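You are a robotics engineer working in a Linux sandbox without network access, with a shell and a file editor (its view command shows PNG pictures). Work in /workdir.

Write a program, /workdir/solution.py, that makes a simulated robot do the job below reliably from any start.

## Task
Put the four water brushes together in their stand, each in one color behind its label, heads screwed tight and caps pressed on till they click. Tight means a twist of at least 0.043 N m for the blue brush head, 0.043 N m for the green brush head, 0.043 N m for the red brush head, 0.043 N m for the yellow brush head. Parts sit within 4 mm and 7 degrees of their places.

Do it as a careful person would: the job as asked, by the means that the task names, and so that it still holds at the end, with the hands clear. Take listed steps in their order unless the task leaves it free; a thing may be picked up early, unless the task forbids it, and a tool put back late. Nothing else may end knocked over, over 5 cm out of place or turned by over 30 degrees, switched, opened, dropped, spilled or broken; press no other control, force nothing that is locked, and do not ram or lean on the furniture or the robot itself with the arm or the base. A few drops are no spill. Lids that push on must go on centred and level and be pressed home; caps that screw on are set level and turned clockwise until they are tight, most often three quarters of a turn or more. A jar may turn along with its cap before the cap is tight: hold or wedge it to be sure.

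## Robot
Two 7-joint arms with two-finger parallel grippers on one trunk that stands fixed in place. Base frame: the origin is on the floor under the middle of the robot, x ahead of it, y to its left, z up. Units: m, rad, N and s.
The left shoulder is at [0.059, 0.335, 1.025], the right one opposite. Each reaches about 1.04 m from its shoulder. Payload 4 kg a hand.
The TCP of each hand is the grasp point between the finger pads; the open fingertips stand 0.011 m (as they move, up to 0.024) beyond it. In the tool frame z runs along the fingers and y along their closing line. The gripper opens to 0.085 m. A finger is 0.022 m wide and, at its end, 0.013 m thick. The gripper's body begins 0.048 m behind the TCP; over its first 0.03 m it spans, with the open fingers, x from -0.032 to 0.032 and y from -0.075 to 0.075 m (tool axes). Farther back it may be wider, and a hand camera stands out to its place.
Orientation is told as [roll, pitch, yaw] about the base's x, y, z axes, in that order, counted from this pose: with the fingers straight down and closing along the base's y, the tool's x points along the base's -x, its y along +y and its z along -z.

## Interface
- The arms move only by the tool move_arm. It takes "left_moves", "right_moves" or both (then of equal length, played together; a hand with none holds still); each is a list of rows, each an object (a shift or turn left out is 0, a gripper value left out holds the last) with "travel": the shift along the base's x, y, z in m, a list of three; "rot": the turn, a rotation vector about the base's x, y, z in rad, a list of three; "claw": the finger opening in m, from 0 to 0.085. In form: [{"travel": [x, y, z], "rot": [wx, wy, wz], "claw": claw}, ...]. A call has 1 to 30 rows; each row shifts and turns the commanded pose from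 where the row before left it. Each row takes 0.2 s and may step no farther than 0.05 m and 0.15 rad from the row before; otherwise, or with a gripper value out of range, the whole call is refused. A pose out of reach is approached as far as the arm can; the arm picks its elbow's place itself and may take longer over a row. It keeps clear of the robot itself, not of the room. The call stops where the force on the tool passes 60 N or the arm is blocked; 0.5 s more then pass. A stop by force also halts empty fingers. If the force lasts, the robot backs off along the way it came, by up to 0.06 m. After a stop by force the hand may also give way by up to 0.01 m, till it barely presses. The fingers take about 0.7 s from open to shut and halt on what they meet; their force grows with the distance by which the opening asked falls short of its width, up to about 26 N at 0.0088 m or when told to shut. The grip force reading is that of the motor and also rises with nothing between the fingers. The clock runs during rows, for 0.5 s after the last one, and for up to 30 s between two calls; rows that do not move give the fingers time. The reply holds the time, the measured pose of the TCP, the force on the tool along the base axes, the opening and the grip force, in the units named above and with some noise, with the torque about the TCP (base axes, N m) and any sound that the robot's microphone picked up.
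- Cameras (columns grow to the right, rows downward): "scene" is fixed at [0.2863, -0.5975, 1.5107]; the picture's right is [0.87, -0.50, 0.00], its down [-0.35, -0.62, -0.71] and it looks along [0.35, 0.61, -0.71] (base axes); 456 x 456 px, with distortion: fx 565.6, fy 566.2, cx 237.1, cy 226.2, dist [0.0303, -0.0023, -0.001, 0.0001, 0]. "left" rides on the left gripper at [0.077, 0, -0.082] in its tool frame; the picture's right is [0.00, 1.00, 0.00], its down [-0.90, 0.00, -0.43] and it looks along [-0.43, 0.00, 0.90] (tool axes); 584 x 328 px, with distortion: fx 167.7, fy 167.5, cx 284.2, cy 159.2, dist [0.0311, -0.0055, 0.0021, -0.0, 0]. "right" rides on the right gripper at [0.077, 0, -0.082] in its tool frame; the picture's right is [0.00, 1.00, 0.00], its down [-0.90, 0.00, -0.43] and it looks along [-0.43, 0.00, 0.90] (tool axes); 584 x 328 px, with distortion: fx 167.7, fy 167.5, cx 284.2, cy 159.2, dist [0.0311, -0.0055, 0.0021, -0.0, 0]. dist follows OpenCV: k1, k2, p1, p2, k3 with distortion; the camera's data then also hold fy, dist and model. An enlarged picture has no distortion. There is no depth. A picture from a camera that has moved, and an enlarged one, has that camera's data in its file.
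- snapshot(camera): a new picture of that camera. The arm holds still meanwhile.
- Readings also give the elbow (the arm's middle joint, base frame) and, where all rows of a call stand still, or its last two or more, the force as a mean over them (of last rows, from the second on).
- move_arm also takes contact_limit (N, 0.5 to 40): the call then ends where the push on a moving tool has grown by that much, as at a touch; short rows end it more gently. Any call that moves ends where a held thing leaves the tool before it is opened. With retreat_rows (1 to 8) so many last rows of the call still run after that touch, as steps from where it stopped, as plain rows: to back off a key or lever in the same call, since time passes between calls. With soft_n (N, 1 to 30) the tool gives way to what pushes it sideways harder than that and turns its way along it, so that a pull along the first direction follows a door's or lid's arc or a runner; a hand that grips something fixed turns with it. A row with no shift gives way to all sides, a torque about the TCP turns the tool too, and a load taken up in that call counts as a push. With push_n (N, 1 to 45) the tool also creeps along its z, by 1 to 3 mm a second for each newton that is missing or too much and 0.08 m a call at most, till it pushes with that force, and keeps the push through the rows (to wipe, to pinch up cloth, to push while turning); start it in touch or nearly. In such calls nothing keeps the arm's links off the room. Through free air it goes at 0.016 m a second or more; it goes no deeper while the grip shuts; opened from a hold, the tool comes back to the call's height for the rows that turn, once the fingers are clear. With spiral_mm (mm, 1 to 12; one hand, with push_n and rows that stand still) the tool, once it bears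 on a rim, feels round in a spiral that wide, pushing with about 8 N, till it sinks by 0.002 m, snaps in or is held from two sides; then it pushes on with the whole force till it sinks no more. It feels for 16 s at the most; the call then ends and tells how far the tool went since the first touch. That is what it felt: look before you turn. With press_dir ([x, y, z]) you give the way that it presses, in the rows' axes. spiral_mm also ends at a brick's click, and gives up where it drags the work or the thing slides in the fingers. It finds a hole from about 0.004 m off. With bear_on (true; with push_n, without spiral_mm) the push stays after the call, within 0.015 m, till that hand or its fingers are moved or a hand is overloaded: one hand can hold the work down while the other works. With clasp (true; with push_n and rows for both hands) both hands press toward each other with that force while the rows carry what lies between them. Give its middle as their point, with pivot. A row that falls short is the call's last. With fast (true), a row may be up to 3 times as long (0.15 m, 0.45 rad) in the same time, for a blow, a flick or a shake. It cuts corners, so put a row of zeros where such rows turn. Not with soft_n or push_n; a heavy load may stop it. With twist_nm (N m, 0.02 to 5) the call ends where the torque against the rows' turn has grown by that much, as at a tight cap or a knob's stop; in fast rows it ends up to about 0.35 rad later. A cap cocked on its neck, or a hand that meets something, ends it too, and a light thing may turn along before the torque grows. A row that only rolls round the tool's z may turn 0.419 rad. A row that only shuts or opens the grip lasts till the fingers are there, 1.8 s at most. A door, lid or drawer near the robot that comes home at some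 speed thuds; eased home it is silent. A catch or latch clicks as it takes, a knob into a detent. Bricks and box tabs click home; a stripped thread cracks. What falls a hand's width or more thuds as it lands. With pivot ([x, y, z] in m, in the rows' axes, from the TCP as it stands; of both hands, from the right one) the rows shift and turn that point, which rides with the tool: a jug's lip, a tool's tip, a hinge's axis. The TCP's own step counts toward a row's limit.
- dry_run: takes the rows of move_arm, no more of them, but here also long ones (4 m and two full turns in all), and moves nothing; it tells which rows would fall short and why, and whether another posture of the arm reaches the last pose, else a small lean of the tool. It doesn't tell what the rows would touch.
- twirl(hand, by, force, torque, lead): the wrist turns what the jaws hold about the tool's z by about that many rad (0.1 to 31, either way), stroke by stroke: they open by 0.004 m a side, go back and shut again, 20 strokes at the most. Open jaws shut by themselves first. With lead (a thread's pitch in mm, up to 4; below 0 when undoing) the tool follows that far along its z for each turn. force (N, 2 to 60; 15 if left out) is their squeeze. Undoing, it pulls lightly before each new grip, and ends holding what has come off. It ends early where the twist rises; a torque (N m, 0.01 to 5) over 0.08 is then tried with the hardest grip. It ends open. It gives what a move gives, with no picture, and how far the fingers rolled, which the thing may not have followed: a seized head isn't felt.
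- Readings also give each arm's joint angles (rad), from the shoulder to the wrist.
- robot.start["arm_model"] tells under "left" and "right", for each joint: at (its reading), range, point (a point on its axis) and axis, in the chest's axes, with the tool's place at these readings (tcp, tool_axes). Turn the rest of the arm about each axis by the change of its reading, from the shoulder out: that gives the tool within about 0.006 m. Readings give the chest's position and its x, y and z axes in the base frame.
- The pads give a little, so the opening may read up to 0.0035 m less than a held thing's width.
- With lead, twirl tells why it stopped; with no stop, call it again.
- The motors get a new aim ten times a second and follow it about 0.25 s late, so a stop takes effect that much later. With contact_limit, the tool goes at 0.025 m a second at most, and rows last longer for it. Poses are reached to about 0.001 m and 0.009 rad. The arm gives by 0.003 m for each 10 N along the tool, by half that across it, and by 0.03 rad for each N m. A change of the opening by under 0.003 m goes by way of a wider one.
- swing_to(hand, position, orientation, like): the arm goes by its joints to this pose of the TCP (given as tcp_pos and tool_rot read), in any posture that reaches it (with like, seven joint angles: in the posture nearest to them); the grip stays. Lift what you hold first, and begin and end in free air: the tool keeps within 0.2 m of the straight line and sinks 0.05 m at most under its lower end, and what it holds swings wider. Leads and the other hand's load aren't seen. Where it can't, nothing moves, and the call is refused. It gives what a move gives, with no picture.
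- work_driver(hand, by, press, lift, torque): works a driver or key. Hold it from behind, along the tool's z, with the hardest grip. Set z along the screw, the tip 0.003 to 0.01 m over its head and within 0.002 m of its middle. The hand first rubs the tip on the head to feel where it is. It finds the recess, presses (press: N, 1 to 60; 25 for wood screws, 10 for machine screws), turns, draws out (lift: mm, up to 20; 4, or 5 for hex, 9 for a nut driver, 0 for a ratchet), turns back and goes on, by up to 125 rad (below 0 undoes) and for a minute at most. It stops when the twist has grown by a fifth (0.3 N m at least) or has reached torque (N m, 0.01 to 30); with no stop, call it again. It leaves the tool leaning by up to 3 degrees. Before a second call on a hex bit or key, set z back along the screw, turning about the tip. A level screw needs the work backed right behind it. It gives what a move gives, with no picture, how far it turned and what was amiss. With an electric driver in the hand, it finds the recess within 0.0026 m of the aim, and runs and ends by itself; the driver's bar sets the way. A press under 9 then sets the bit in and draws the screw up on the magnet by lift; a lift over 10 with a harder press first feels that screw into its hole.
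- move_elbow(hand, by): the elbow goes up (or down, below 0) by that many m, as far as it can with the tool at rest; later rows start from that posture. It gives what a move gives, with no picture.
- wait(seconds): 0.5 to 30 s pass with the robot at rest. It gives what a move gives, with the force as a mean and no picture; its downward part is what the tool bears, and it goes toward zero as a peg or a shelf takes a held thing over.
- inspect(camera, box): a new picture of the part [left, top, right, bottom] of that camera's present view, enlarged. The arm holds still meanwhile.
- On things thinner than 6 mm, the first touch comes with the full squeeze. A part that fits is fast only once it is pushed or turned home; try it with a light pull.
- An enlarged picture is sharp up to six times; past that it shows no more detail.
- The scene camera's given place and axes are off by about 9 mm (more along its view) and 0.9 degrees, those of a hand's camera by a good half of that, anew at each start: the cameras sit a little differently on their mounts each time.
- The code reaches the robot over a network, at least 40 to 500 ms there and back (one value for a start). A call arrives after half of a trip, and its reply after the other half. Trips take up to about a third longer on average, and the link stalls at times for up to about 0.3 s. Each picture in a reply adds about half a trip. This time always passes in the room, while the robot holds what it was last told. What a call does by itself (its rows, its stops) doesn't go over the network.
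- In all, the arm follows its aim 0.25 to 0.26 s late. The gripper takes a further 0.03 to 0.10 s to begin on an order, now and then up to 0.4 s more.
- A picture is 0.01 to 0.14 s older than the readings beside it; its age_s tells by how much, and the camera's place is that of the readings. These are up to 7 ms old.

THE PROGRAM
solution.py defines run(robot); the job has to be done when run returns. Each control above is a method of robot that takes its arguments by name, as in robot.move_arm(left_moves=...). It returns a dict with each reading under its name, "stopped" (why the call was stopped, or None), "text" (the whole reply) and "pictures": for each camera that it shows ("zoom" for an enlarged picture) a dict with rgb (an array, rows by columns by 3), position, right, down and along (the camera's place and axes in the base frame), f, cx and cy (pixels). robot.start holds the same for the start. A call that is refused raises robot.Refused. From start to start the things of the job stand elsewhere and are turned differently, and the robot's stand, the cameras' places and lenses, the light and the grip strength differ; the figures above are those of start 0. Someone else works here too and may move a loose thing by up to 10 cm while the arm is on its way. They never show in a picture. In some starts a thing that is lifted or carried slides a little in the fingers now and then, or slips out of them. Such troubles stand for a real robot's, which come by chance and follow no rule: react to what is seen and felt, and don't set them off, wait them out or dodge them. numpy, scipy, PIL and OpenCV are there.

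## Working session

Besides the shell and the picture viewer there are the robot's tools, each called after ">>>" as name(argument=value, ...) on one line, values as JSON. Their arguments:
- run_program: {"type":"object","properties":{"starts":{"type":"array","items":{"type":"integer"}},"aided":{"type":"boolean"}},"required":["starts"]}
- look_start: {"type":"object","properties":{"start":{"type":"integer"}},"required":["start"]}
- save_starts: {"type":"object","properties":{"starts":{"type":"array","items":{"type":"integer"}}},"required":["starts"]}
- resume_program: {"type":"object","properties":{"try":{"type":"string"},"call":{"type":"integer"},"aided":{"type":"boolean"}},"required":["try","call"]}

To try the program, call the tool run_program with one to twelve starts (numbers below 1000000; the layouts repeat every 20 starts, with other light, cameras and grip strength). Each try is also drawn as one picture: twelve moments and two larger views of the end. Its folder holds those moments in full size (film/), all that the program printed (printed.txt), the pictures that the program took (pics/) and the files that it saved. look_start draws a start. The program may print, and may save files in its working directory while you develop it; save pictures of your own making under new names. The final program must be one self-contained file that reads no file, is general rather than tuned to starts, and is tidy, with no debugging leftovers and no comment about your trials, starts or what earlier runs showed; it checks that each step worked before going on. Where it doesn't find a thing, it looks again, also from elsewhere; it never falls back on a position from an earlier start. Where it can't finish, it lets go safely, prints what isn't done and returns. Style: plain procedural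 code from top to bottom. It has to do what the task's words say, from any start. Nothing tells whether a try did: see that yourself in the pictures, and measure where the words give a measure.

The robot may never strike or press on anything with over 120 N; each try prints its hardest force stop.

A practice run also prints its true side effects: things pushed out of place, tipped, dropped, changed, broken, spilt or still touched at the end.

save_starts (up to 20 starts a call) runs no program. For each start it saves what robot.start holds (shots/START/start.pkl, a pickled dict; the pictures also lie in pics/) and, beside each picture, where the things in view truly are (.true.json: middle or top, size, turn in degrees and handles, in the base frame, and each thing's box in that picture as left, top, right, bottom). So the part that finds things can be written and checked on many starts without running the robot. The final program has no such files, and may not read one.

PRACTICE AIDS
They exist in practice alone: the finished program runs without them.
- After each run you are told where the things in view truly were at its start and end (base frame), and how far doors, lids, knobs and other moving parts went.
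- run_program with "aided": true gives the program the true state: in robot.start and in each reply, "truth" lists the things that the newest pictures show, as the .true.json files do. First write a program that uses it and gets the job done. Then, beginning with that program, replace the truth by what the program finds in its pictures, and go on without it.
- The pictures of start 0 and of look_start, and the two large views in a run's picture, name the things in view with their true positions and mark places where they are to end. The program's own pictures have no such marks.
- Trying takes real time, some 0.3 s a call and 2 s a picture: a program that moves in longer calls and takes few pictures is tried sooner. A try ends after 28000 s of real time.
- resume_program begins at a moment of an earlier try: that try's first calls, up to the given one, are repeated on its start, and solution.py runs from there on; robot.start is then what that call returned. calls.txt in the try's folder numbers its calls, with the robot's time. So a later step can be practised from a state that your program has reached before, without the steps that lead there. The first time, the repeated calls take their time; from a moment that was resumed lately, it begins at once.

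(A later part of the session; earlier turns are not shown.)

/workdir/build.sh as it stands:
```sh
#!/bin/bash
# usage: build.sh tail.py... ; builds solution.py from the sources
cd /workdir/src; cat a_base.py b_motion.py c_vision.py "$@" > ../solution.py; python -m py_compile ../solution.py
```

View /workdir/start0/pics/000_scene.png

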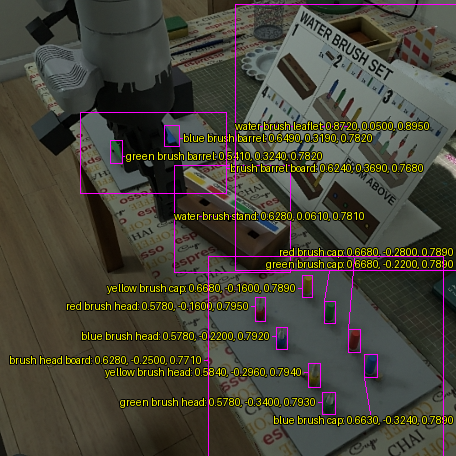

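```bash
cd /workdir && cut -c1-260 runs/014_start4/log.txt | head -120
```

```text
[   3.1] 2 move_arm ['travel', 'hurry'] right 11 {'fast': True} p [ 0.4598 -0.3805  0.9804] yaw -120 tilt -0 F [-0.6, 0.2, 0.6] M [0.01, -0.01, -0.01] w 0.0853 j [-0.4, 0.3, -0.3, 1.7, 0.1, 1.1, 1.1]  
[   4.8] 3 swing_to ['travel', 'swing'] right 0 {'hand': 'right', 'position': [0.4600000000000002, -0.38, 0.9799999999999998], 'orientation': [0.0, 2.220446049250313e-16, -2.094395102393195], 'like': [-0.1110474182437891, 0.29357828105972766, 0.0, 1.7317677859
[   6.9] 5 move_arm ['travel', 'hurry'] left 6 {'fast': True} p [0.4991 0.0513 1.0599] yaw 10 tilt 15 F [0.0, 0.0, 0.5] M [0.03, 0.04, 0.01] w 0.0853 j [0.4, 0.4, -0.4, 1.4, 0.4, 1.3, 2.1]  
[   8.9] 6 swing_to ['travel', 'swing'] left 0 {'hand': 'left', 'position': [0.5, 0.04999999999999993, 1.06], 'orientation': [1.3877787807814457e-16, -0.26179938779914913, 0.17453292519943306], 'like': [0.6931954669836574, 0.3867216241665253, -0.0, 1.361491684
[   8.9] 7 inspect ['find_stand', 'picture'] left {'camera': 'left', 'box': [100, 0, 406, 172]} 
[   8.9]    VIEW v001_find_stand_left
[  12.2] 9 move_arm ['travel', 'hurry'] left 10 {'fast': True} p [0.5223 0.0055 0.9291] yaw 20 tilt 35 F [0.3, -0.1, -0.8] M [0.01, -0.01, 0.02] w 0.0853 j [1.0, 0.6, 0.2, 1.6, 0.6, 0.8, 1.5]  
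[  13.6] 10 swing_to ['travel', 'swing'] left 0 {'hand': 'left', 'position': [0.5231289155392638, 0.003690037223970488, 0.9290174431507563], 'orientation': [-1.3877787807814457e-16, -0.6108652381980153, 0.34906585039886606], 'like': [0.9255263867207917, 0.6048
[  13.6] 11 inspect ['calibration_views', 'picture'] left {'camera': 'left', 'box': [156, 30, 376, 153]} 
[  13.6]    VIEW v002_calibration_views_left
[  17.1] 13 move_arm ['travel', 'hurry'] left 11 {'fast': True} p [0.5236 0.1106 0.9088] yaw -260 tilt -22 F [-0.8, -0.2, -0.3] M [0.01, 0.0, -0.03] w 0.0853 j [0.1, 0.5, -0.2, 1.7, -0.3, 0.8, 1.4]  
[  18.6] 14 swing_to ['travel', 'swing'] left 0 {'hand': 'left', 'position': [0.5254240397224101, 0.1098704904945765, 0.907973431285486], 'orientation': [-2.220446049250313e-16, 0.3839724354387526, 1.7453292519943293], 'like': [0.24515232281632326, 0.524316079
[  18.6] 15 inspect ['calibration_views', 'picture'] left {'camera': 'left', 'box': [108, 0, 462, 199]} 
[  18.6]    VIEW v003_calibration_views_left
[  25.2] 17 move_arm ['travel', 'hurry'] left 27 {'fast': True} p [0.4358 0.03   0.8655] yaw -190 tilt -35 F [0.2, 0.2, 0.4] M [-0.01, 0.0, 0.0] w 0.0853 j [1.5, 0.6, 0.8, 2.2, -0.4, 0.0, -0.4]  
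[  31.8] 18 swing_to ['travel', 'swing'] left 0 {'hand': 'left', 'position': [0.4371475431519547, 0.029521789674996246, 0.8652353697238016], 'orientation': [0.0, 0.6108652381980155, 2.967059728390361], 'like': [0.9387424329450029, 0.48263113316439993, -0.0, 2.
[  31.8] 19 inspect ['calibration_views', 'picture'] left {'camera': 'left', 'box': [172, 44, 391, 167]} 
[  31.8]    VIEW v004_calibration_views_left
[  37.1] 21 move_arm ['travel', 'hurry'] left 20 {'fast': True} p [0.4919 0.0096 0.9689] yaw -180 tilt -0 F [-1.0, 0.1, 0.4] M [0.01, 0.0, 0.0] w 0.0853 j [0.4, 0.6, -0.4, 1.3, 0.3, 1.3, -0.8]  
[  39.1] 22 swing_to ['travel', 'swing'] left 0 {'hand': 'left', 'position': [0.49258200190848866, 0.010878480786555067, 0.9676272499999998], 'orientation': [2.220446049250313e-16, 4.440892098500626e-16, 3.141592653589793], 'like': [0.6444987162110665, 0.60606
[  39.1] 23 inspect ['calibration_views', 'picture'] left {'camera': 'left', 'box': [196, 47, 374, 147]} 
[  39.1]    VIEW v005_calibration_views_left
[  42.6] 25 move_arm ['travel', 'hurry'] left 11 {'fast': True} p [0.5477 0.0468 0.9159] yaw -95 tilt 45 F [0.4, -0.9, -0.3] M [-0.02, 0.03, 0.03] w 0.0853 j [0.1, 0.7, -0.0, 1.6, -0.9, 1.0, -1.1]  
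[  43.6] 26 swing_to ['travel', 'swing'] left 0 {'hand': 'left', 'position': [0.5459290532639067, 0.04574072730509371, 0.9171894129247666], 'orientation': [-8.881784197001252e-16, -0.7853981633974484, -1.658062789394612], 'like': [0.1408068411083632, 0.7079682
[  43.6] 27 inspect ['calibration_views', 'picture'] left {'camera': 'left', 'box': [120, 0, 403, 159]} 
[  43.6]    VIEW v006_calibration_views_left
[  43.6]    # calibrate (1.9s) ('left', [-0.4, 2.2, -3.6, 4.6, -5.1, 5.9, -13.4], [568.3, 11.3, 802.2], np.float64(-86.61), {'blue': np.float64(-0.09), 'green': np.float64(-0.03), 'red': np.float64(0.03), 'yellow': np.float64(0.09)})
[  49.3] 29 move_arm ['travel', 'hurry'] left 14 {'fast': True} p [0.4984 0.2534 0.9691] yaw -32 tilt 20 F [0.3, 0.2, -0.2] M [-0.02, -0.01, -0.03] w 0.0853 j [0.5, 0.2, 0.5, 2.0, -0.5, 0.8, -2.3]  
[  51.5] 30 swing_to ['travel', 'swing'] left 0 {'hand': 'left', 'position': [0.49627651366622255, 0.26111970131074236, 0.9718536222747663], 'orientation': [-6.106226635438361e-16, -0.3490658503988655, -0.523598775598298], 'like': [0.06146042371506239, 0.19813
[  51.5] 31 inspect ['survey', 'picture'] left {'camera': 'left', 'box': [190, 0, 495, 172]} 
[  51.5]    VIEW v007_survey_left
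[  51.5]    # spot_parts (2.5s) 
        barrel yellow mid [551.9, 360.6, 782.7] axis [-0.01, -1.0, 0.0] floor 8.0 score 0.81 true ([0.551, 0.361, 0.782], [0.776, 0.789], 90, 0.0)
        barrel blue mid [621.9, 249.1, 761.3] axis [0.01, 1.0, 0.0] floor -5.3 score 0.83 true ([0.605, 0.251, 0.782], [0.776, 0.789], 90, 0.0)
        barrel green mid [499.5, 250.1, 774.7] axis [-0.01, -1.0, 0.0] floor 8.0 score 0.86 true ([0.497, 0.251, 0.782], [0.776, 0.789], 90, 0.0)
        barrel red mid [668.4, 362.5, 774.7] axis [-0.01, -1.0, 0.0] floor 8.0 score 0.86 true ([0.659, 0.361, 0.782], [0.776, 0.789], 90, 0.0)
[  58.6] 33 move_arm ['travel', 'hurry'] right 13 {'fast': True} p [0.5222 0.0172 0.9289] yaw -20 tilt 35 F [-1.3, -0.3, 0.8] M [0.01, 0.01, 0.02] w 0.0853 j [0.8, 0.7, -0.3, 1.6, 0.9, 1.0, 1.3]  
[  60.8] 34 swing_to ['travel', 'swing'] right 0 {'hand': 'right', 'position': [0.5215986792971478, 0.016914333868865428, 0.9291758804469632], 'orientation': [2.7755575615628914e-17, -0.6108652381980153, -0.34906585039886573], 'like': [0.9480452345350002, 0.63
[  60.8] 35 inspect ['calibration_views', 'picture'] right {'camera': 'right', 'box': [200, 25, 416, 147]} 
[  60.8]    VIEW v008_calibration_views_right
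[  64.3] 37 move_arm ['travel', 'hurry'] right 11 {'fast': True} p [ 0.5239 -0.0881  0.9094] yaw -100 tilt -22 F [-0.1, 0.7, -1.5] M [0.02, -0.02, 0.0] w 0.0853 j [0.1, 0.5, -0.3, 1.7, -0.3, 0.8, 1.3]  
[  65.8] 38 swing_to ['travel', 'swing'] right 0 {'hand': 'right', 'position': [0.5238938034802942, -0.08926611940174056, 0.9081318685816924], 'orientation': [0.0, 0.3839724354387526, -1.7453292519943293], 'like': [0.2876169384236958, 0.5365672689991778, 0.0, 
[  65.8] 39 inspect ['calibration_views', 'picture'] right {'camera': 'right', 'box': [107, 0, 460, 198]} 
[  65.8]    VIEW v009_calibration_views_right
[  72.3] 41 move_arm ['travel', 'hurry'] right 26 {'fast': True} p [ 0.4366 -0.0112  0.8656] yaw -170 tilt -35 F [0.0, -0.6, -0.6] M [0.0, 0.01, -0.03] w 0.0853 j [1.5, 0.6, 0.8, 2.2, -0.4, 0.1, -0.4]  
[  78.6] 42 swing_to ['travel', 'swing'] right 0 {'hand': 'right', 'position': [0.4356173069098388, -0.008917418582160441, 0.865393807020008], 'orientation': [6.661338147750939e-16, 0.6108652381980155, -2.9670597283903595], 'like': [0.9700614501991928, 0.50596
[  78.6] 43 inspect ['calibration_views', 'picture'] right {'camera': 'right', 'box': [173, 43, 396, 168]} 
[  78.6]    VIEW v010_calibration_views_right
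[  83.7] 45 move_arm ['travel', 'hurry'] right 19 {'fast': True} p [0.4922 0.0087 0.9672] yaw -180 tilt 0 F [0.6, -0.8, -0.4] M [0.01, 0.02, 0.01] w 0.0853 j [0.4, 0.7, -0.4, 1.2, 0.3, 1.3, -0.9]  
[  85.7] 46 swing_to ['travel', 'swing'] right 0 {'hand': 'right', 'position': [0.49105176566637276, 0.009725890306280904, 0.9677856872962065], 'orientation': [2.220446049250313e-16, 2.220446049250313e-16, 3.141592653589793], 'like': [0.6729947429781606, 0.638
[  85.7] 47 inspect ['calibration_views', 'picture'] right {'camera': 'right', 'box': [195, 48, 374, 148]} 
[  85.7]    VIEW v011_calibration_views_right
[  89.1] 49 move_arm ['travel', 'hurry'] right 11 {'fast': True} p [ 0.5438 -0.0243  0.9169] yaw -265 tilt 45 F [-0.9, 0.0, -0.3] M [0.0, 0.02, -0.02] w 0.0853 j [0.1, 0.7, -0.1, 1.6, -0.9, 1.0, -1.1]  
[  90.1] 50 swing_to ['travel', 'swing'] right 0 {'hand': 'right', 'position': [0.5443988170217909, -0.02513635621225785, 0.9173478502209735], 'orientation': [-1.1102230246251565e-16, -0.7853981633974485, 1.6580627893946134], 'like': [0.18026535445956063, 0.71
[  90.1] 51 inspect ['calibration_views', 'picture'] right {'camera': 'right', 'box': [145, 0, 429, 160]} 
[  90.1]    VIEW v012_calibration_views_right
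[  90.1]    # calibrate (2.1s) ('right', [3.1, 2.7, -1.6, 2.0, 1.4, 3.6, -1.0], [568.0, 11.8, 802.3], np.float64(-86.01), {'blue': np.float64(-0.09), 'green': np.float64(-0.03), 'red': np.float64(0.03), 'yellow': np.float64(0.09)})
[  96.3] 53 move_arm ['travel', 'hurry'] right 14 {'fast': True} p [ 0.4972 -0.2313  0.9699] yaw 32 tilt 20 F [0.2, 0.3, -0.9] M [0.0, -0.01, -0.02] w 0.0853 j [0.5, 0.2, 0.5, 2.0, -0.5, 0.7, -2.3]  
[  98.5] 54 swing_to ['travel', 'swing'] right 0 {'hand': 'right', 'position': [0.49600828551834386, -0.23797461206577136, 0.9719496970650332], 'orientation': [-1.6653345369377348e-16, -0.34906585039886573, 0.5235987755982991], 'like': [0.12736795928509692, 0.
[  98.5] 55 inspect ['survey', 'picture'] right {'camera': 'right', 'box': [69, 0, 374, 172]} 
[  98.5]    VIEW v013_survey_right
[  98.5]    # spot_parts (3.7s) 
        cap green mid [635.7, -257.2, 781.3] axis [0.0, 0.0, 1.0] floor 0.0 score 0.68 true ([0.629, -0.258, 0.789], [0.768, 0.81], 0, -44.0)
        cap yellow mid [658.8, -195.1, 749.1] axis [0.94, 0.33, 0.0] floor -17.9 score 0.70 true ([0.618, -0.21, 0.789], [0.768, 0.81], 0, -90.0)
        head yellow mid [518.3, -335.7, 787.3] axis [0.0, 0.0, 1.0] floor 0.0 score 0.73 true ([0.515, -0.334, 0.794], [0.768, 0.821], 0, 29.0)
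        cap blue mid [629.6, -383.9, 789.3] axis [0.0, 0.0, 1.0] floor 8.0 score 0.73 true ([0.63, -0.384, 0.789], [0.768, 0.81], 0, -57.0)
        head blue mid [531.5, -269.8, 787.3] axis [0.0, 0.0, 1.0] floor 0.0 score 0.76 true ([0.528, -0.27, 0.792], [0.768, 0.816], 0, -90.0)
        cap red mid [624.3, -331.5, 781.3] axis [0.0, 0.0, 1.0] floor 0.0 score 0.81 true ([0.618, -0.33, 0.789], [0.768, 0.81], 0, -90.0)
        head green mid [531.9, -393.3, 787.3] axis [0.0, 0.0, 1.0] floor 0.0 score 0.83 true ([0.528, -0.39, 0.793], [0.768, 0.819], 0, -90.0)
        head red mid [531.4, -208.0, 787.3] axis [0.0, 0.0, 1.0] floor 0.0 score 0.82 true ([0.528, -0.21, 0.795], [0.768, 0.822], 0, -90.0)
[  98.5] === MOUNT barrel blue 0
[ 104.2] 56 swing_to ['hurry', 'swing'] left 0 {'hand': 'left', 'position': [0.4890859960801986, 0.23677104951760408, 0.9639166913553132], 'orientation': [-0.06016806119321999, -0.3772372350199198, -0.5693444351728487], 'like': [0.06243979766162084, 0.21242824
[ 108.1] 58 move_arm ['travel', 'hurry'] left 15 {'fast': True} p [0.5321 0.1515 0.9387] yaw -45 tilt 50 F [0.1, 0.0, 0.6] M [-0.01, 0.01, -0.01] w 0.0853 j [-0.3, 0.4, -0.4, 2.3, -2.0, 0.5, -0.5]  
[ 110.0] 59 swing_to ['travel', 'swing'] left 0 {'hand': 'left', 'position': [0.5322762631092341, 0.15139439365153456, 0.9385313502123389], 'orientation': [0.0, -0.8726646259971649, -0.7853981633974485], 'like': [0.053135163164025855, 0.3818804484069215, -0.0,
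[ 110.0] 60 inspect ['stack_picture', 'picture'] left {'camera': 'left', 'box': [177, 66, 328, 151]} 
[ 110.0]    VIEW v014_check_stack_left
[ 110.0]    # fit_stand (0.3s) (np.True_, [np.float32(0.88)], [566.1, 12.4, 802.3], np.float64(-87.14), [0.567, 0.012, 0.781], -86.0)
[ 110.0]    # locate (0.2s) ('cap', 'blue', 1, 'rel', [0.0, 0.0, 0.0], 'lean', [0.0, 0.0], 'score 0.00')
[ 110.0]    # locate (0.2s) ('head', 'blue', 1, 'rel', [0.0, 0.0, 0.0], 'lean', [0.0, 0.0], 'score 0.00')
[ 110.0]    # locate (0.2s) ('barrel', 'blue', 1, 'rel', [0.0, 0.0, 0.0], 'lean', [0.0, 0.0], 'score 0.00')
[ 113.9] 62 move_arm ['travel', 'hurry'] left 7 {'fast': True} p [0.5957 0.1969 0.8788] yaw -45 tilt 40 F [-0.2, 0.2, 0.9] M [0.02, 0.03, 0.01] w 0.0853 j [0.0, 0.6, 0.0, 2.0, -1.5, 0.5, -1.0]  
[ 114.9] 63 swing_to ['travel', 'swing'] left 0 {'hand': 'left', 'position': [0.5953281928784153, 0.19636493412928402, 0.8782379832050806], 'orientation': [-3.885780586188048e-16, -0.6981317007977318, -0.7853981633974478], 'like': [-0.004702587122453181, 0.563
[ 114.9] 64 inspect ['find_part', 'picture'] left {'camera': 'left', 'box': [259, 0, 486, 127]} 
[ 114.9]    VIEW v015_find_part_left
[ 114.9]    # spot_parts (1.0s) 
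        barrel blue mid [606.2, 250.1, 782.8] axis [-0.01, -1.0, 0.0] floor 8.0 score 0.82 true ([0.605, 0.251, 0.782], [0.776, 0.789], 90, 0.0)
[ 114.9]    # choose_grip (0.1s) ('left', [606.0, 233.2, 794.3], -91, 'tilt', -43, 'peg', 0.0, 'room', 23.0)
[ 117.8] 65 move_arm ['hover_over', 'set_opening'] left 1 {} p [0.595  0.1964 0.8784] yaw -45 tilt 40 F [-0.5, 0.0, -0.5] M [-0.02, -0.01, 0.0] w 0.0324 j [-0.0, 0.6, 0.0, 2.0, -1.5, 0.5, -1.0]  
[ 119.1] 66 move_arm ['hover_over', 'travel'] left 2 {} p [0.5949 0.1937 0.9337] yaw -45 tilt 40 F [0.2, -0.1, -0.5] M [-0.03, 0.0, 0.0] w 0.0324 j [0.0, 0.4, 0.1, 2.0, -1.2, 0.6, -1.3]  
[ 124.4] 68 move_arm ['travel', 'hurry'] left 22 {'fast': True} p [0.6062 0.2368 0.9344] yaw -90 tilt -43 F [-0.6, 0.8, -1.0] M [-0.01, -0.02, 0.0] w 0.0324 j [0.8, 1.0, 0.6, 1.1, 0.2, 1.5, -1.9]  
[ 126.9] 69 swing_to ['travel', 'swing'] left 0 {'hand': 'left', 'position': [0.6059658541560653, 0.23315418411977537, 0.9340791119991324], 'orientation': [0.0, 0.7504915783575616, -1.5832834738000203], 'like': [0.5236263379048764, 0.9214078106844564, -0.0, 1.
[ 128.4] 70 move_arm ['hover_over', 'travel'] left 4 {} p [0.6069 0.2325 0.8514] yaw -91 tilt -43 F [0.0, -0.7, 0.2] M [0.02, -0.01, 0.0] w 0.0324 j [0.5, 1.0, 0.0, 1.1, 0.6, 1.5, -2.3]  
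[ 128.4] 71 inspect ['fetch', 'picture'] left {'camera': 'left', 'box': [193, 144, 377, 248]} 
[ 128.4]    VIEW v016_fetch_left
[ 131.7] 72 move_arm ['fetch', 'close_on'] left 6 {'contact_limit': 4} p [0.6041 0.2349 0.7924] yaw -91 tilt -43 F [-1.0, 0.4, 0.5] M [0.02, -0.03, -0.01] w 0.0324 j [0.5, 1.1, -0.0, 1.1, 0.7, 1.4, -2.4]  
[ 132.9] 73 move_arm ['close_on', 'settle'] left 1 {} p [0.6053 0.2325 0.7942] yaw -91 tilt -43 F [-0.5, -0.4, 0.2] M [-0.02, -0.01, 0.03] w 0.0324 j [0.5, 1.1, -0.0, 1.1, 0.7, 1.4, -2.4]  
[ 133.8] 74 move_arm ['close_on', 'settle'] left 1 {} p [0.6057 0.2339 0.794 ] yaw -91 tilt -43 F [1.0, 0.4, 0.2] M [-0.04, 0.03, 0.04] w 0.0324 j [0.5, 1.1, -0.0, 1.1, 0.7, 1.4, -2.4]  
[ 134.7] 75 move_arm ['close_on', 'settle'] left 1 {} p [0.6061 0.233  0.7944] yaw -91 tilt -43 F [0.3, -0.4, 0.6] M [-0.01, 0.03, -0.03] w 0.0324 j [0.5, 1.1, -0.0, 1.1, 0.7, 1.4, -2.4]  
[ 135.8] 76 move_arm ['close_on', 'set_opening'] left 1 {} p [0.6061 0.2331 0.7943] yaw -91 tilt -43 F [-0.9, -0.1, -0.3] M [0.0, -0.03, 0.01] w 0.0179 j [0.5, 1.1, -0.0, 1.1, 0.7, 1.4, -2.4]  
[ 137.3] 77 move_arm ['mount', 'fetch'] left 4 {} p [0.607 0.231 0.824] yaw -91 tilt -43 F [0.6, 0.1, -0.1] M [0.04, 0.02, -0.01] w 0.0179 j [0.5, 1.1, 0.0, 1.1, 0.6, 1.4, -2.3]  
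[ 137.3] >> blue barrel: the right camera finds no place to look from
[ 137.3] === MOUNT barrel blue 1
[ 139.8] 78 move_arm ['look', 'travel'] left 4 {} p [0.6056 0.2332 0.9616] yaw -91 tilt -43 F [0.1, 1.1, -0.1] M [0.02, 0.0, 0.01] w 0.0179 j [0.5, 0.9, -0.0, 1.0, 0.6, 1.6, -2.2]  
[ 146.6] 80 move_arm ['travel', 'hurry'] left 29 {'fast': True} p [0.503  0.1147 0.9659] yaw -45 tilt 50 F [-0.4, 0.2, 0.3] M [-0.02, -0.02, -0.01] w 0.0179 j [-0.7, 0.7, -1.3, 2.3, -0.9, -0.3, -1.6]  
[ 146.6] 81 swing_to RAISED swing_to was refused: it found no way there; nothing moved None
[ 146.6] >> blue barrel: swing_to was refused: it found no way there; nothing moved
[ 146.6] === MOUNT barrel blue 2
[ 149.7] 83 move_arm ['travel', 'hurry'] left 8 {'fast': True} p [0.544  0.164  0.9599] yaw -60 tilt 60 F [1.0, -0.2, -0.7] M [-0.01, -0.01, -0.01] w 0.0179 j [-1.0, 1.0, -1.2, 2.1, -0.6, 0.1, -1.4]  
[ 149.7] 84 swing_to RAISED swing_to was refused: it found no way there; nothing moved None
[ 149.7] >> blue barrel: swing_to was refused: it found no way there; nothing moved
[ 149.7] === MOUNT barrel blue 3
[ 156.7] 85 swing_to ['travel', 'swing'] left 0 {'hand': 'left', 'position': [0.5074817681429116, 0.1364809934408578, 0.9579384681778755], 'orientation': [-5.551115123125783e-16, -1.0471975511965976, -1.0471975511965974], 'like': [-0.10656805526938505, 0.46490
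[ 156.7] 86 inspect ['stack_picture', 'picture'] left {'camera': 'left', 'box': [210, 25, 378, 119]} 
[ 156.7]    VIEW v017_check_stack_left
[ 156.7]    # fit_stand (0.2s) (np.True_, [np.float32(0.87)], [565.9, 11.8, 802.3], np.float64(-87.11), [0.567, 0.012, 0.781], -86.0)
[ 156.7]    # locate (0.2s) ('cap', 'blue', 1, 'rel', [0.0, 0.0, 0.0], 'lean', [0.0, 0.0], 'score 0.00')
[ 156.7]    # locate (0.3s) ('head', 'blue', 1, 'rel', [0.0, 0.0, 0.0], 'lean', [0.0, 0.0], 'score 0.00')
[ 156.7]    # locate (0.3s) ('barrel', 'blue', 1, 'rel', [0.0, 0.0, 0.0], 'lean', [0.0, 0.0], 'score 0.00')
[ 156.7] >> blue barrel: the right camera finds no place to look from
[ 156.7] === MOUNT barrel blue 4
```

```bash
cd /workdir && python mont.py v/a.png 3 0.8 runs/014_start4/v001*.png runs/014_start4/v002*.png runs/014_start4/v004*.png runs/014_start4/v007*.png runs/014_start4/v013*.png runs/014_start4/v014*.png runs/014_start4/v015*.png runs/014_start4/v016*.png runs/014_start4/v017*.png; cat mont.py
```

```text
import cv2,sys,numpy as np
out=sys.argv[1]; cols=int(sys.argv[2]); sc=float(sys.argv[3]); fs=sys.argv[4:]
ims=[cv2.resize(cv2.imread(f),None,fx=sc,fy=sc,interpolation=cv2.INTER_CUBIC if sc>1 else cv2.INTER_AREA) for f in fs]
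H=max(i.shape[0] for i in ims); W=max(i.shape[1] for i in ims)
rows=(len(ims)+cols-1)//cols
M=np.zeros((H*rows,W*cols,3),np.uint8)
for k,(i,f) in enumerate(zip(ims,fs)):
    i=i.copy(); cv2.putText(i,'/'.join(f.split('/')[-3:])[-40:],(3,12),0,.4,(255,255,255),1)
    M[k//cols*H:k//cols*H+i.shape[0],k%cols*W:k%cols*W+i.shape[1]]=i
cv2.imwrite(out,M)
```

View /workdir/v/a.png

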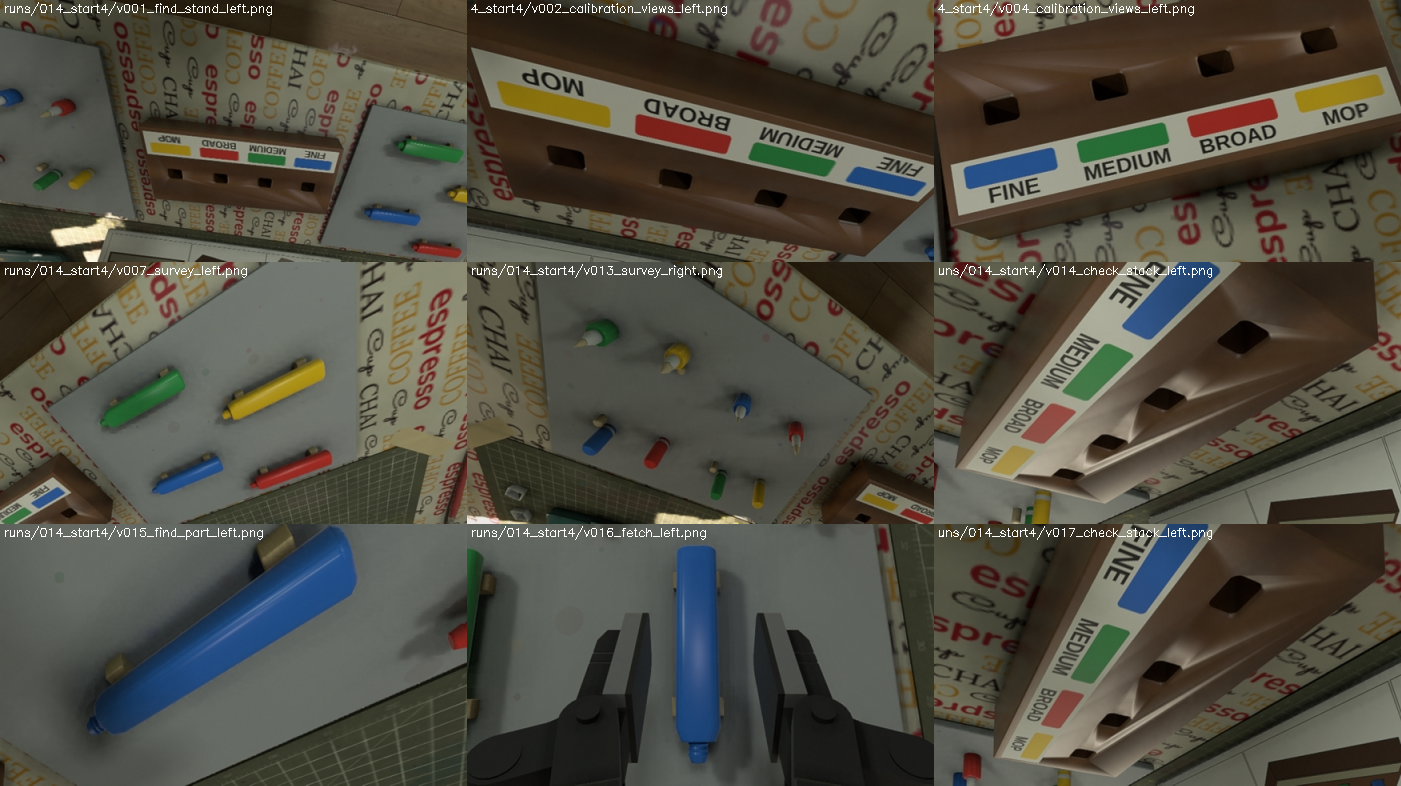

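```bash
cd /workdir && ./build.sh d_task.py && python cal2.py 2>&1 | cut -c1-330; cat src/z_swing.py | head -60
```

```text
014_start4 left 5 tcp  mount [ -0.4   2.2  -3.6   4.6  -5.1   5.9 -13.4] err [ 1.3 -0.7  0.2] -0.61 rms [0.3  0.74 1.23 0.04]
[[0.0, -1.3, -0.3], [0.2, -0.9, 0.1], [0.4, -0.9, 0.1], [0.1, -2.8, 0.5], [0.6, -0.6, -0.6]] [(20, 35, 0.046), (-260, -22, 0.044), (-190, -35, 0.034), (-180, 0, 0.047), (-95, 45, 0.026)]
014_start4 left 5 told mount [-1.2  0.5 -6.1 -2.1  1.4 -0.2  0.1] err [0.9 0.6 0.5] -0.18 rms [0.11 0.25 0.23 0.05]
014_start4 left 5 told mount [-1.2  0.5 -6.1 -2.1  1.4 -0.2  0.1] err [ 1.2 -0.7  0.5] -0.19 rms [0.11 0.25 0.23 0.05]
014_start4 left 5 tcp  mount [-0.2  3.2 -5.6 10.1 -6.   5.9  0. ] err [ 1.3 -0.7  0.1] -0.63 rms [0.29 0.7  1.03 0.06]
014_start4 left 5 tcp  mount [ -0.1   2.6  -4.    6.5  -6.8   6.9 -11.1] err [ 1.4 -0.8  0. ] -0.7 rms [0.36 0.69 1.35 0.06]
014_start4 right 5 tcp  mount [ 3.1  2.7 -1.6  2.   1.4  3.6 -1. ] err [ 1.  -0.2  0.3] -0.01 rms [0.05 0.26 0.36 0.02]
[[0.5, 0.5, -0.3], [0.9, -0.0, 0.3], [0.8, 0.2, 0.3], [0.9, 0.4, 0.3], [0.5, -0.3, 0.1]] [(-20, 35, 0.02), (-100, -22, 0.022), (-170, -35, 0.039), (-180, 0, 0.022), (-265, 45, 0.029)]
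014_start4 right 5 told mount [ 3.6  1.8 -1.1 -2.  -0.9  4.8 -7. ] err [ 0.3 -0.5  0.5] -0.12 rms [0.06 0.36 0.49 0.02]
014_start4 right 5 told mount [ 3.6  1.8 -1.1 -2.  -0.9  4.8 -7.1] err [ 1.1 -0.4  0.6] -0.12 rms [0.06 0.36 0.49 0.02]
014_start4 right 5 tcp  mount [ 3.1  2.8 -1.8  2.4  1.5  3.5  0. ] err [ 1.  -0.2  0.2] -0.01 rms [0.05 0.25 0.35 0.02]
014_start4 right 5 tcp  mount [ 2.9  3.2 -2.2  4.6  2.4  3.2  3.3] err [ 1.1 -0.1  0. ] 0.03 rms [0.1  0.27 0.33 0.03]
014_start5 left 5 tcp  mount [ 1.5 -0.9  3.8 -7.9 -7.3  3.5 -8.4] err [ 0.5 -0.3  0.6] 0.35 rms [0.12 0.21 0.36 0.03]
[[-0.9, 0.9, 0.1], [-0.7, 0.6, -0.4], [-0.5, 0.8, -0.2], [-0.5, 1.0, -0.2], [-0.8, 1.0, -0.1]] [(20, 35, 0.025), (-260, -22, 0.039), (-190, -24, 0.039), (-180, 0, 0.042), (-95, 45, 0.029)]
014_start5 left 5 told mount [ 1.6 -0.4  3.4 -4.4 -8.   3.9 -4.2] err [ 1.3 -1.3  0.5] 0.32 rms [0.08 0.25 0.3  0.02]
014_start5 left 5 told mount [ 1.6 -0.4  3.4 -4.4 -8.   3.9 -4.2] err [ 0.6 -0.4  0.3] 0.32 rms [0.08 0.25 0.3  0.02]
014_start5 left 5 tcp  mount [ 1.4 -0.4  2.3 -5.6 -7.1  4.1  0. ] err [ 0.5 -0.4  0.6] 0.32 rms [0.14 0.24 0.33 0.02]
014_start5 left 5 tcp  mount [  2.2  -0.7   3.4  -5.3 -10.4   3.5  -3.6] err [ 0.7 -0.5  0. ] 0.28 rms [0.19 0.37 0.29 0.07]
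014_start5 right 5 tcp  mount [ -2.1   6.6   7.4  11.7   7.7  -5.4 -12.1] err [ 0.  -0.4  2.5] 0.88 rms [0.27 0.9  1.02 0.09]
[[-1.0, 0.2, 0.2], [-1.0, -0.6, 0.3], [0.2, 0.2, 1.7], [-0.9, -0.4, -0.2], [-0.6, -0.4, 0.1]] [(-20, 35, 0.038), (-100, -22, 0.026), (-170, -24, 0.045), (-180, 0, 0.024), (-265, 45, 0.035)]
014_start5 right 5 told mount [-2.5  3.7  6.7  5.   4.2  3.8 -0.8] err [1.2 0.  0.1] 0.35 rms [0.05 0.16 0.17 0.02]
014_start5 right 5 told mount [-2.5  3.7  6.7  5.   4.2  3.8 -0.8] err [ 0.5 -0.2  0.5] 0.35 rms [0.05 0.16 0.17 0.02]
014_start5 right 5 tcp  mount [-3.   8.   4.9 17.8 14.  -8.9  0. ] err [ 0.2 -0.8  2.3] 1.22 rms [0.66 1.13 1.24 0.08]
014_start5 right 5 tcp  mount [ -5.2  12.1   1.8  46.9  26.9 -19.9  45.8] err [0.8 1.1 0. ] 2.12 rms [0.46 0.94 1.91 0.25]

def begin(robot):
    ROBOT["link"] = robot
    READINGS.update(robot.start)
    SCENE.clear(); LOOSE.clear()
    SCENE["table"] = 0.76
    BUILT.update(dict.fromkeys(COLOURS, 0))
    for hand in SIDE:
        shoulder = robot.start["arm_model"][hand]["point"][1]
        ROBOT[hand + " shoulder"] = robot.start["chest position"] + shoulder @ np.array(robot.start["chest axes"])
        MOUNT[hand], SKEW[hand], LOAD[hand] = np.zeros(7), np.zeros(3), None

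def posture(hand, pose, flip=False):
    wrist = wrist_from_shoulder(hand, pose)
    span = np.clip(np.linalg.norm(wrist), 0.2, UPPER_ARM + FOREARM - 1e-6)
    lift = np.degrees(np.arccos((span**2 + UPPER_ARM**2 - FOREARM**2)/(2*span*UPPER_ARM)))
    bend = np.degrees(np.arccos((span**2 - UPPER_ARM**2 - FOREARM**2)/(2*UPPER_ARM*FOREARM)))
    lean = degrees_between(UP, wrist) - lift
    forearm = turn(UP, azimuth(wrist)) @ turn([0,1,0], lean + bend)
    a,b,c = Rotation.from_matrix(forearm.T @ pose[1] @ turn(UP,180)).as_euler("ZYZ", degrees=True)
    if flip: a,b,c=wrap(a+180),-b,wrap(c+180)
    s = -SIDE[hand]
    return np.array([s*azimuth(wrist), lean, 0, bend, -s*a, b, -s*c])

def sw(h,p,yaw,tilt,flip=False):
    pose=(np.array(p),attitude(yaw,tilt)); q=posture(h,pose,flip); q0=np.degrees(READINGS[h+'_joint angles']); t0=READINGS['time']; p0=tool_pose(h)
    try:
        r=call('swing_to',hand=h,position=list(p),orientation=Rotation.from_matrix(pose[1]@attitude(0,0).T).as_euler('xyz').tolist(),like=np.radians(q).tolist())
    except Setback as e:
        print(h,'like',q.round(),'dq',(q-q0).round(),e); return
    n=tool_pose(h); q1=np.degrees(READINGS[h+'_joint angles'])
    extra=[l for l in r.get('text','').split('\n') if not l.startswith(('left_','right_','chest','time','stopped in')) and 'joints allow' not in l]
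    print(h,'like',q.round(),'got-like',(q1-q).round(),'maxdq %.0f norm %.0f dist %.2f dt %.1f'%(abs(q1-q0).max(),np.linalg.norm(q1-q0),np.linalg.norm(p0[0]-n[0]),READINGS['time']-t0),'err',(1000*(n[0]-pose[0])).round(1),(1000*rotvec(n[1]@pose[1].T)).round(),r['stopped'],extra)

def run(robot):
    begin(robot)
    sw('right',[.45,-.36,1.0],-120,0)
    sw('right',[.45,-.36,1.0],-140,0)
    sw('right',[.45,-.36,1.0],-300,0)
    sw('right',[.55,-.30,.86],-180,-20)
    sw('left',[.55,.30,.86],270,-35)
    sw('left',[.55,.30,.815],270,-35)
    sw('left',[.55,.30,.86],270,-35)
    sw('left',[.55,.10,.90],0,55)
    sw('left',[.55,.10,.90],0,55,True)
    sw('left',[.55,.30,.86],270,-35)
    sw('left',[.55,.10,.90],0,55,True)
    sw('left',[.55,.10,.90],180,-55)
    sw('left',[.55,.10,.90],180,-55,True)
    sw('left',[.45,.36,1.0],120,0)
    sw('right',[.55,.10,.92],-100,-20)
    sw('right',[.55,.10,.92],-210,-20)
    sw('right',[.55,.10,.92],-100,-20)
    sw('right',[.55,.10,.925],-100,-20)
```

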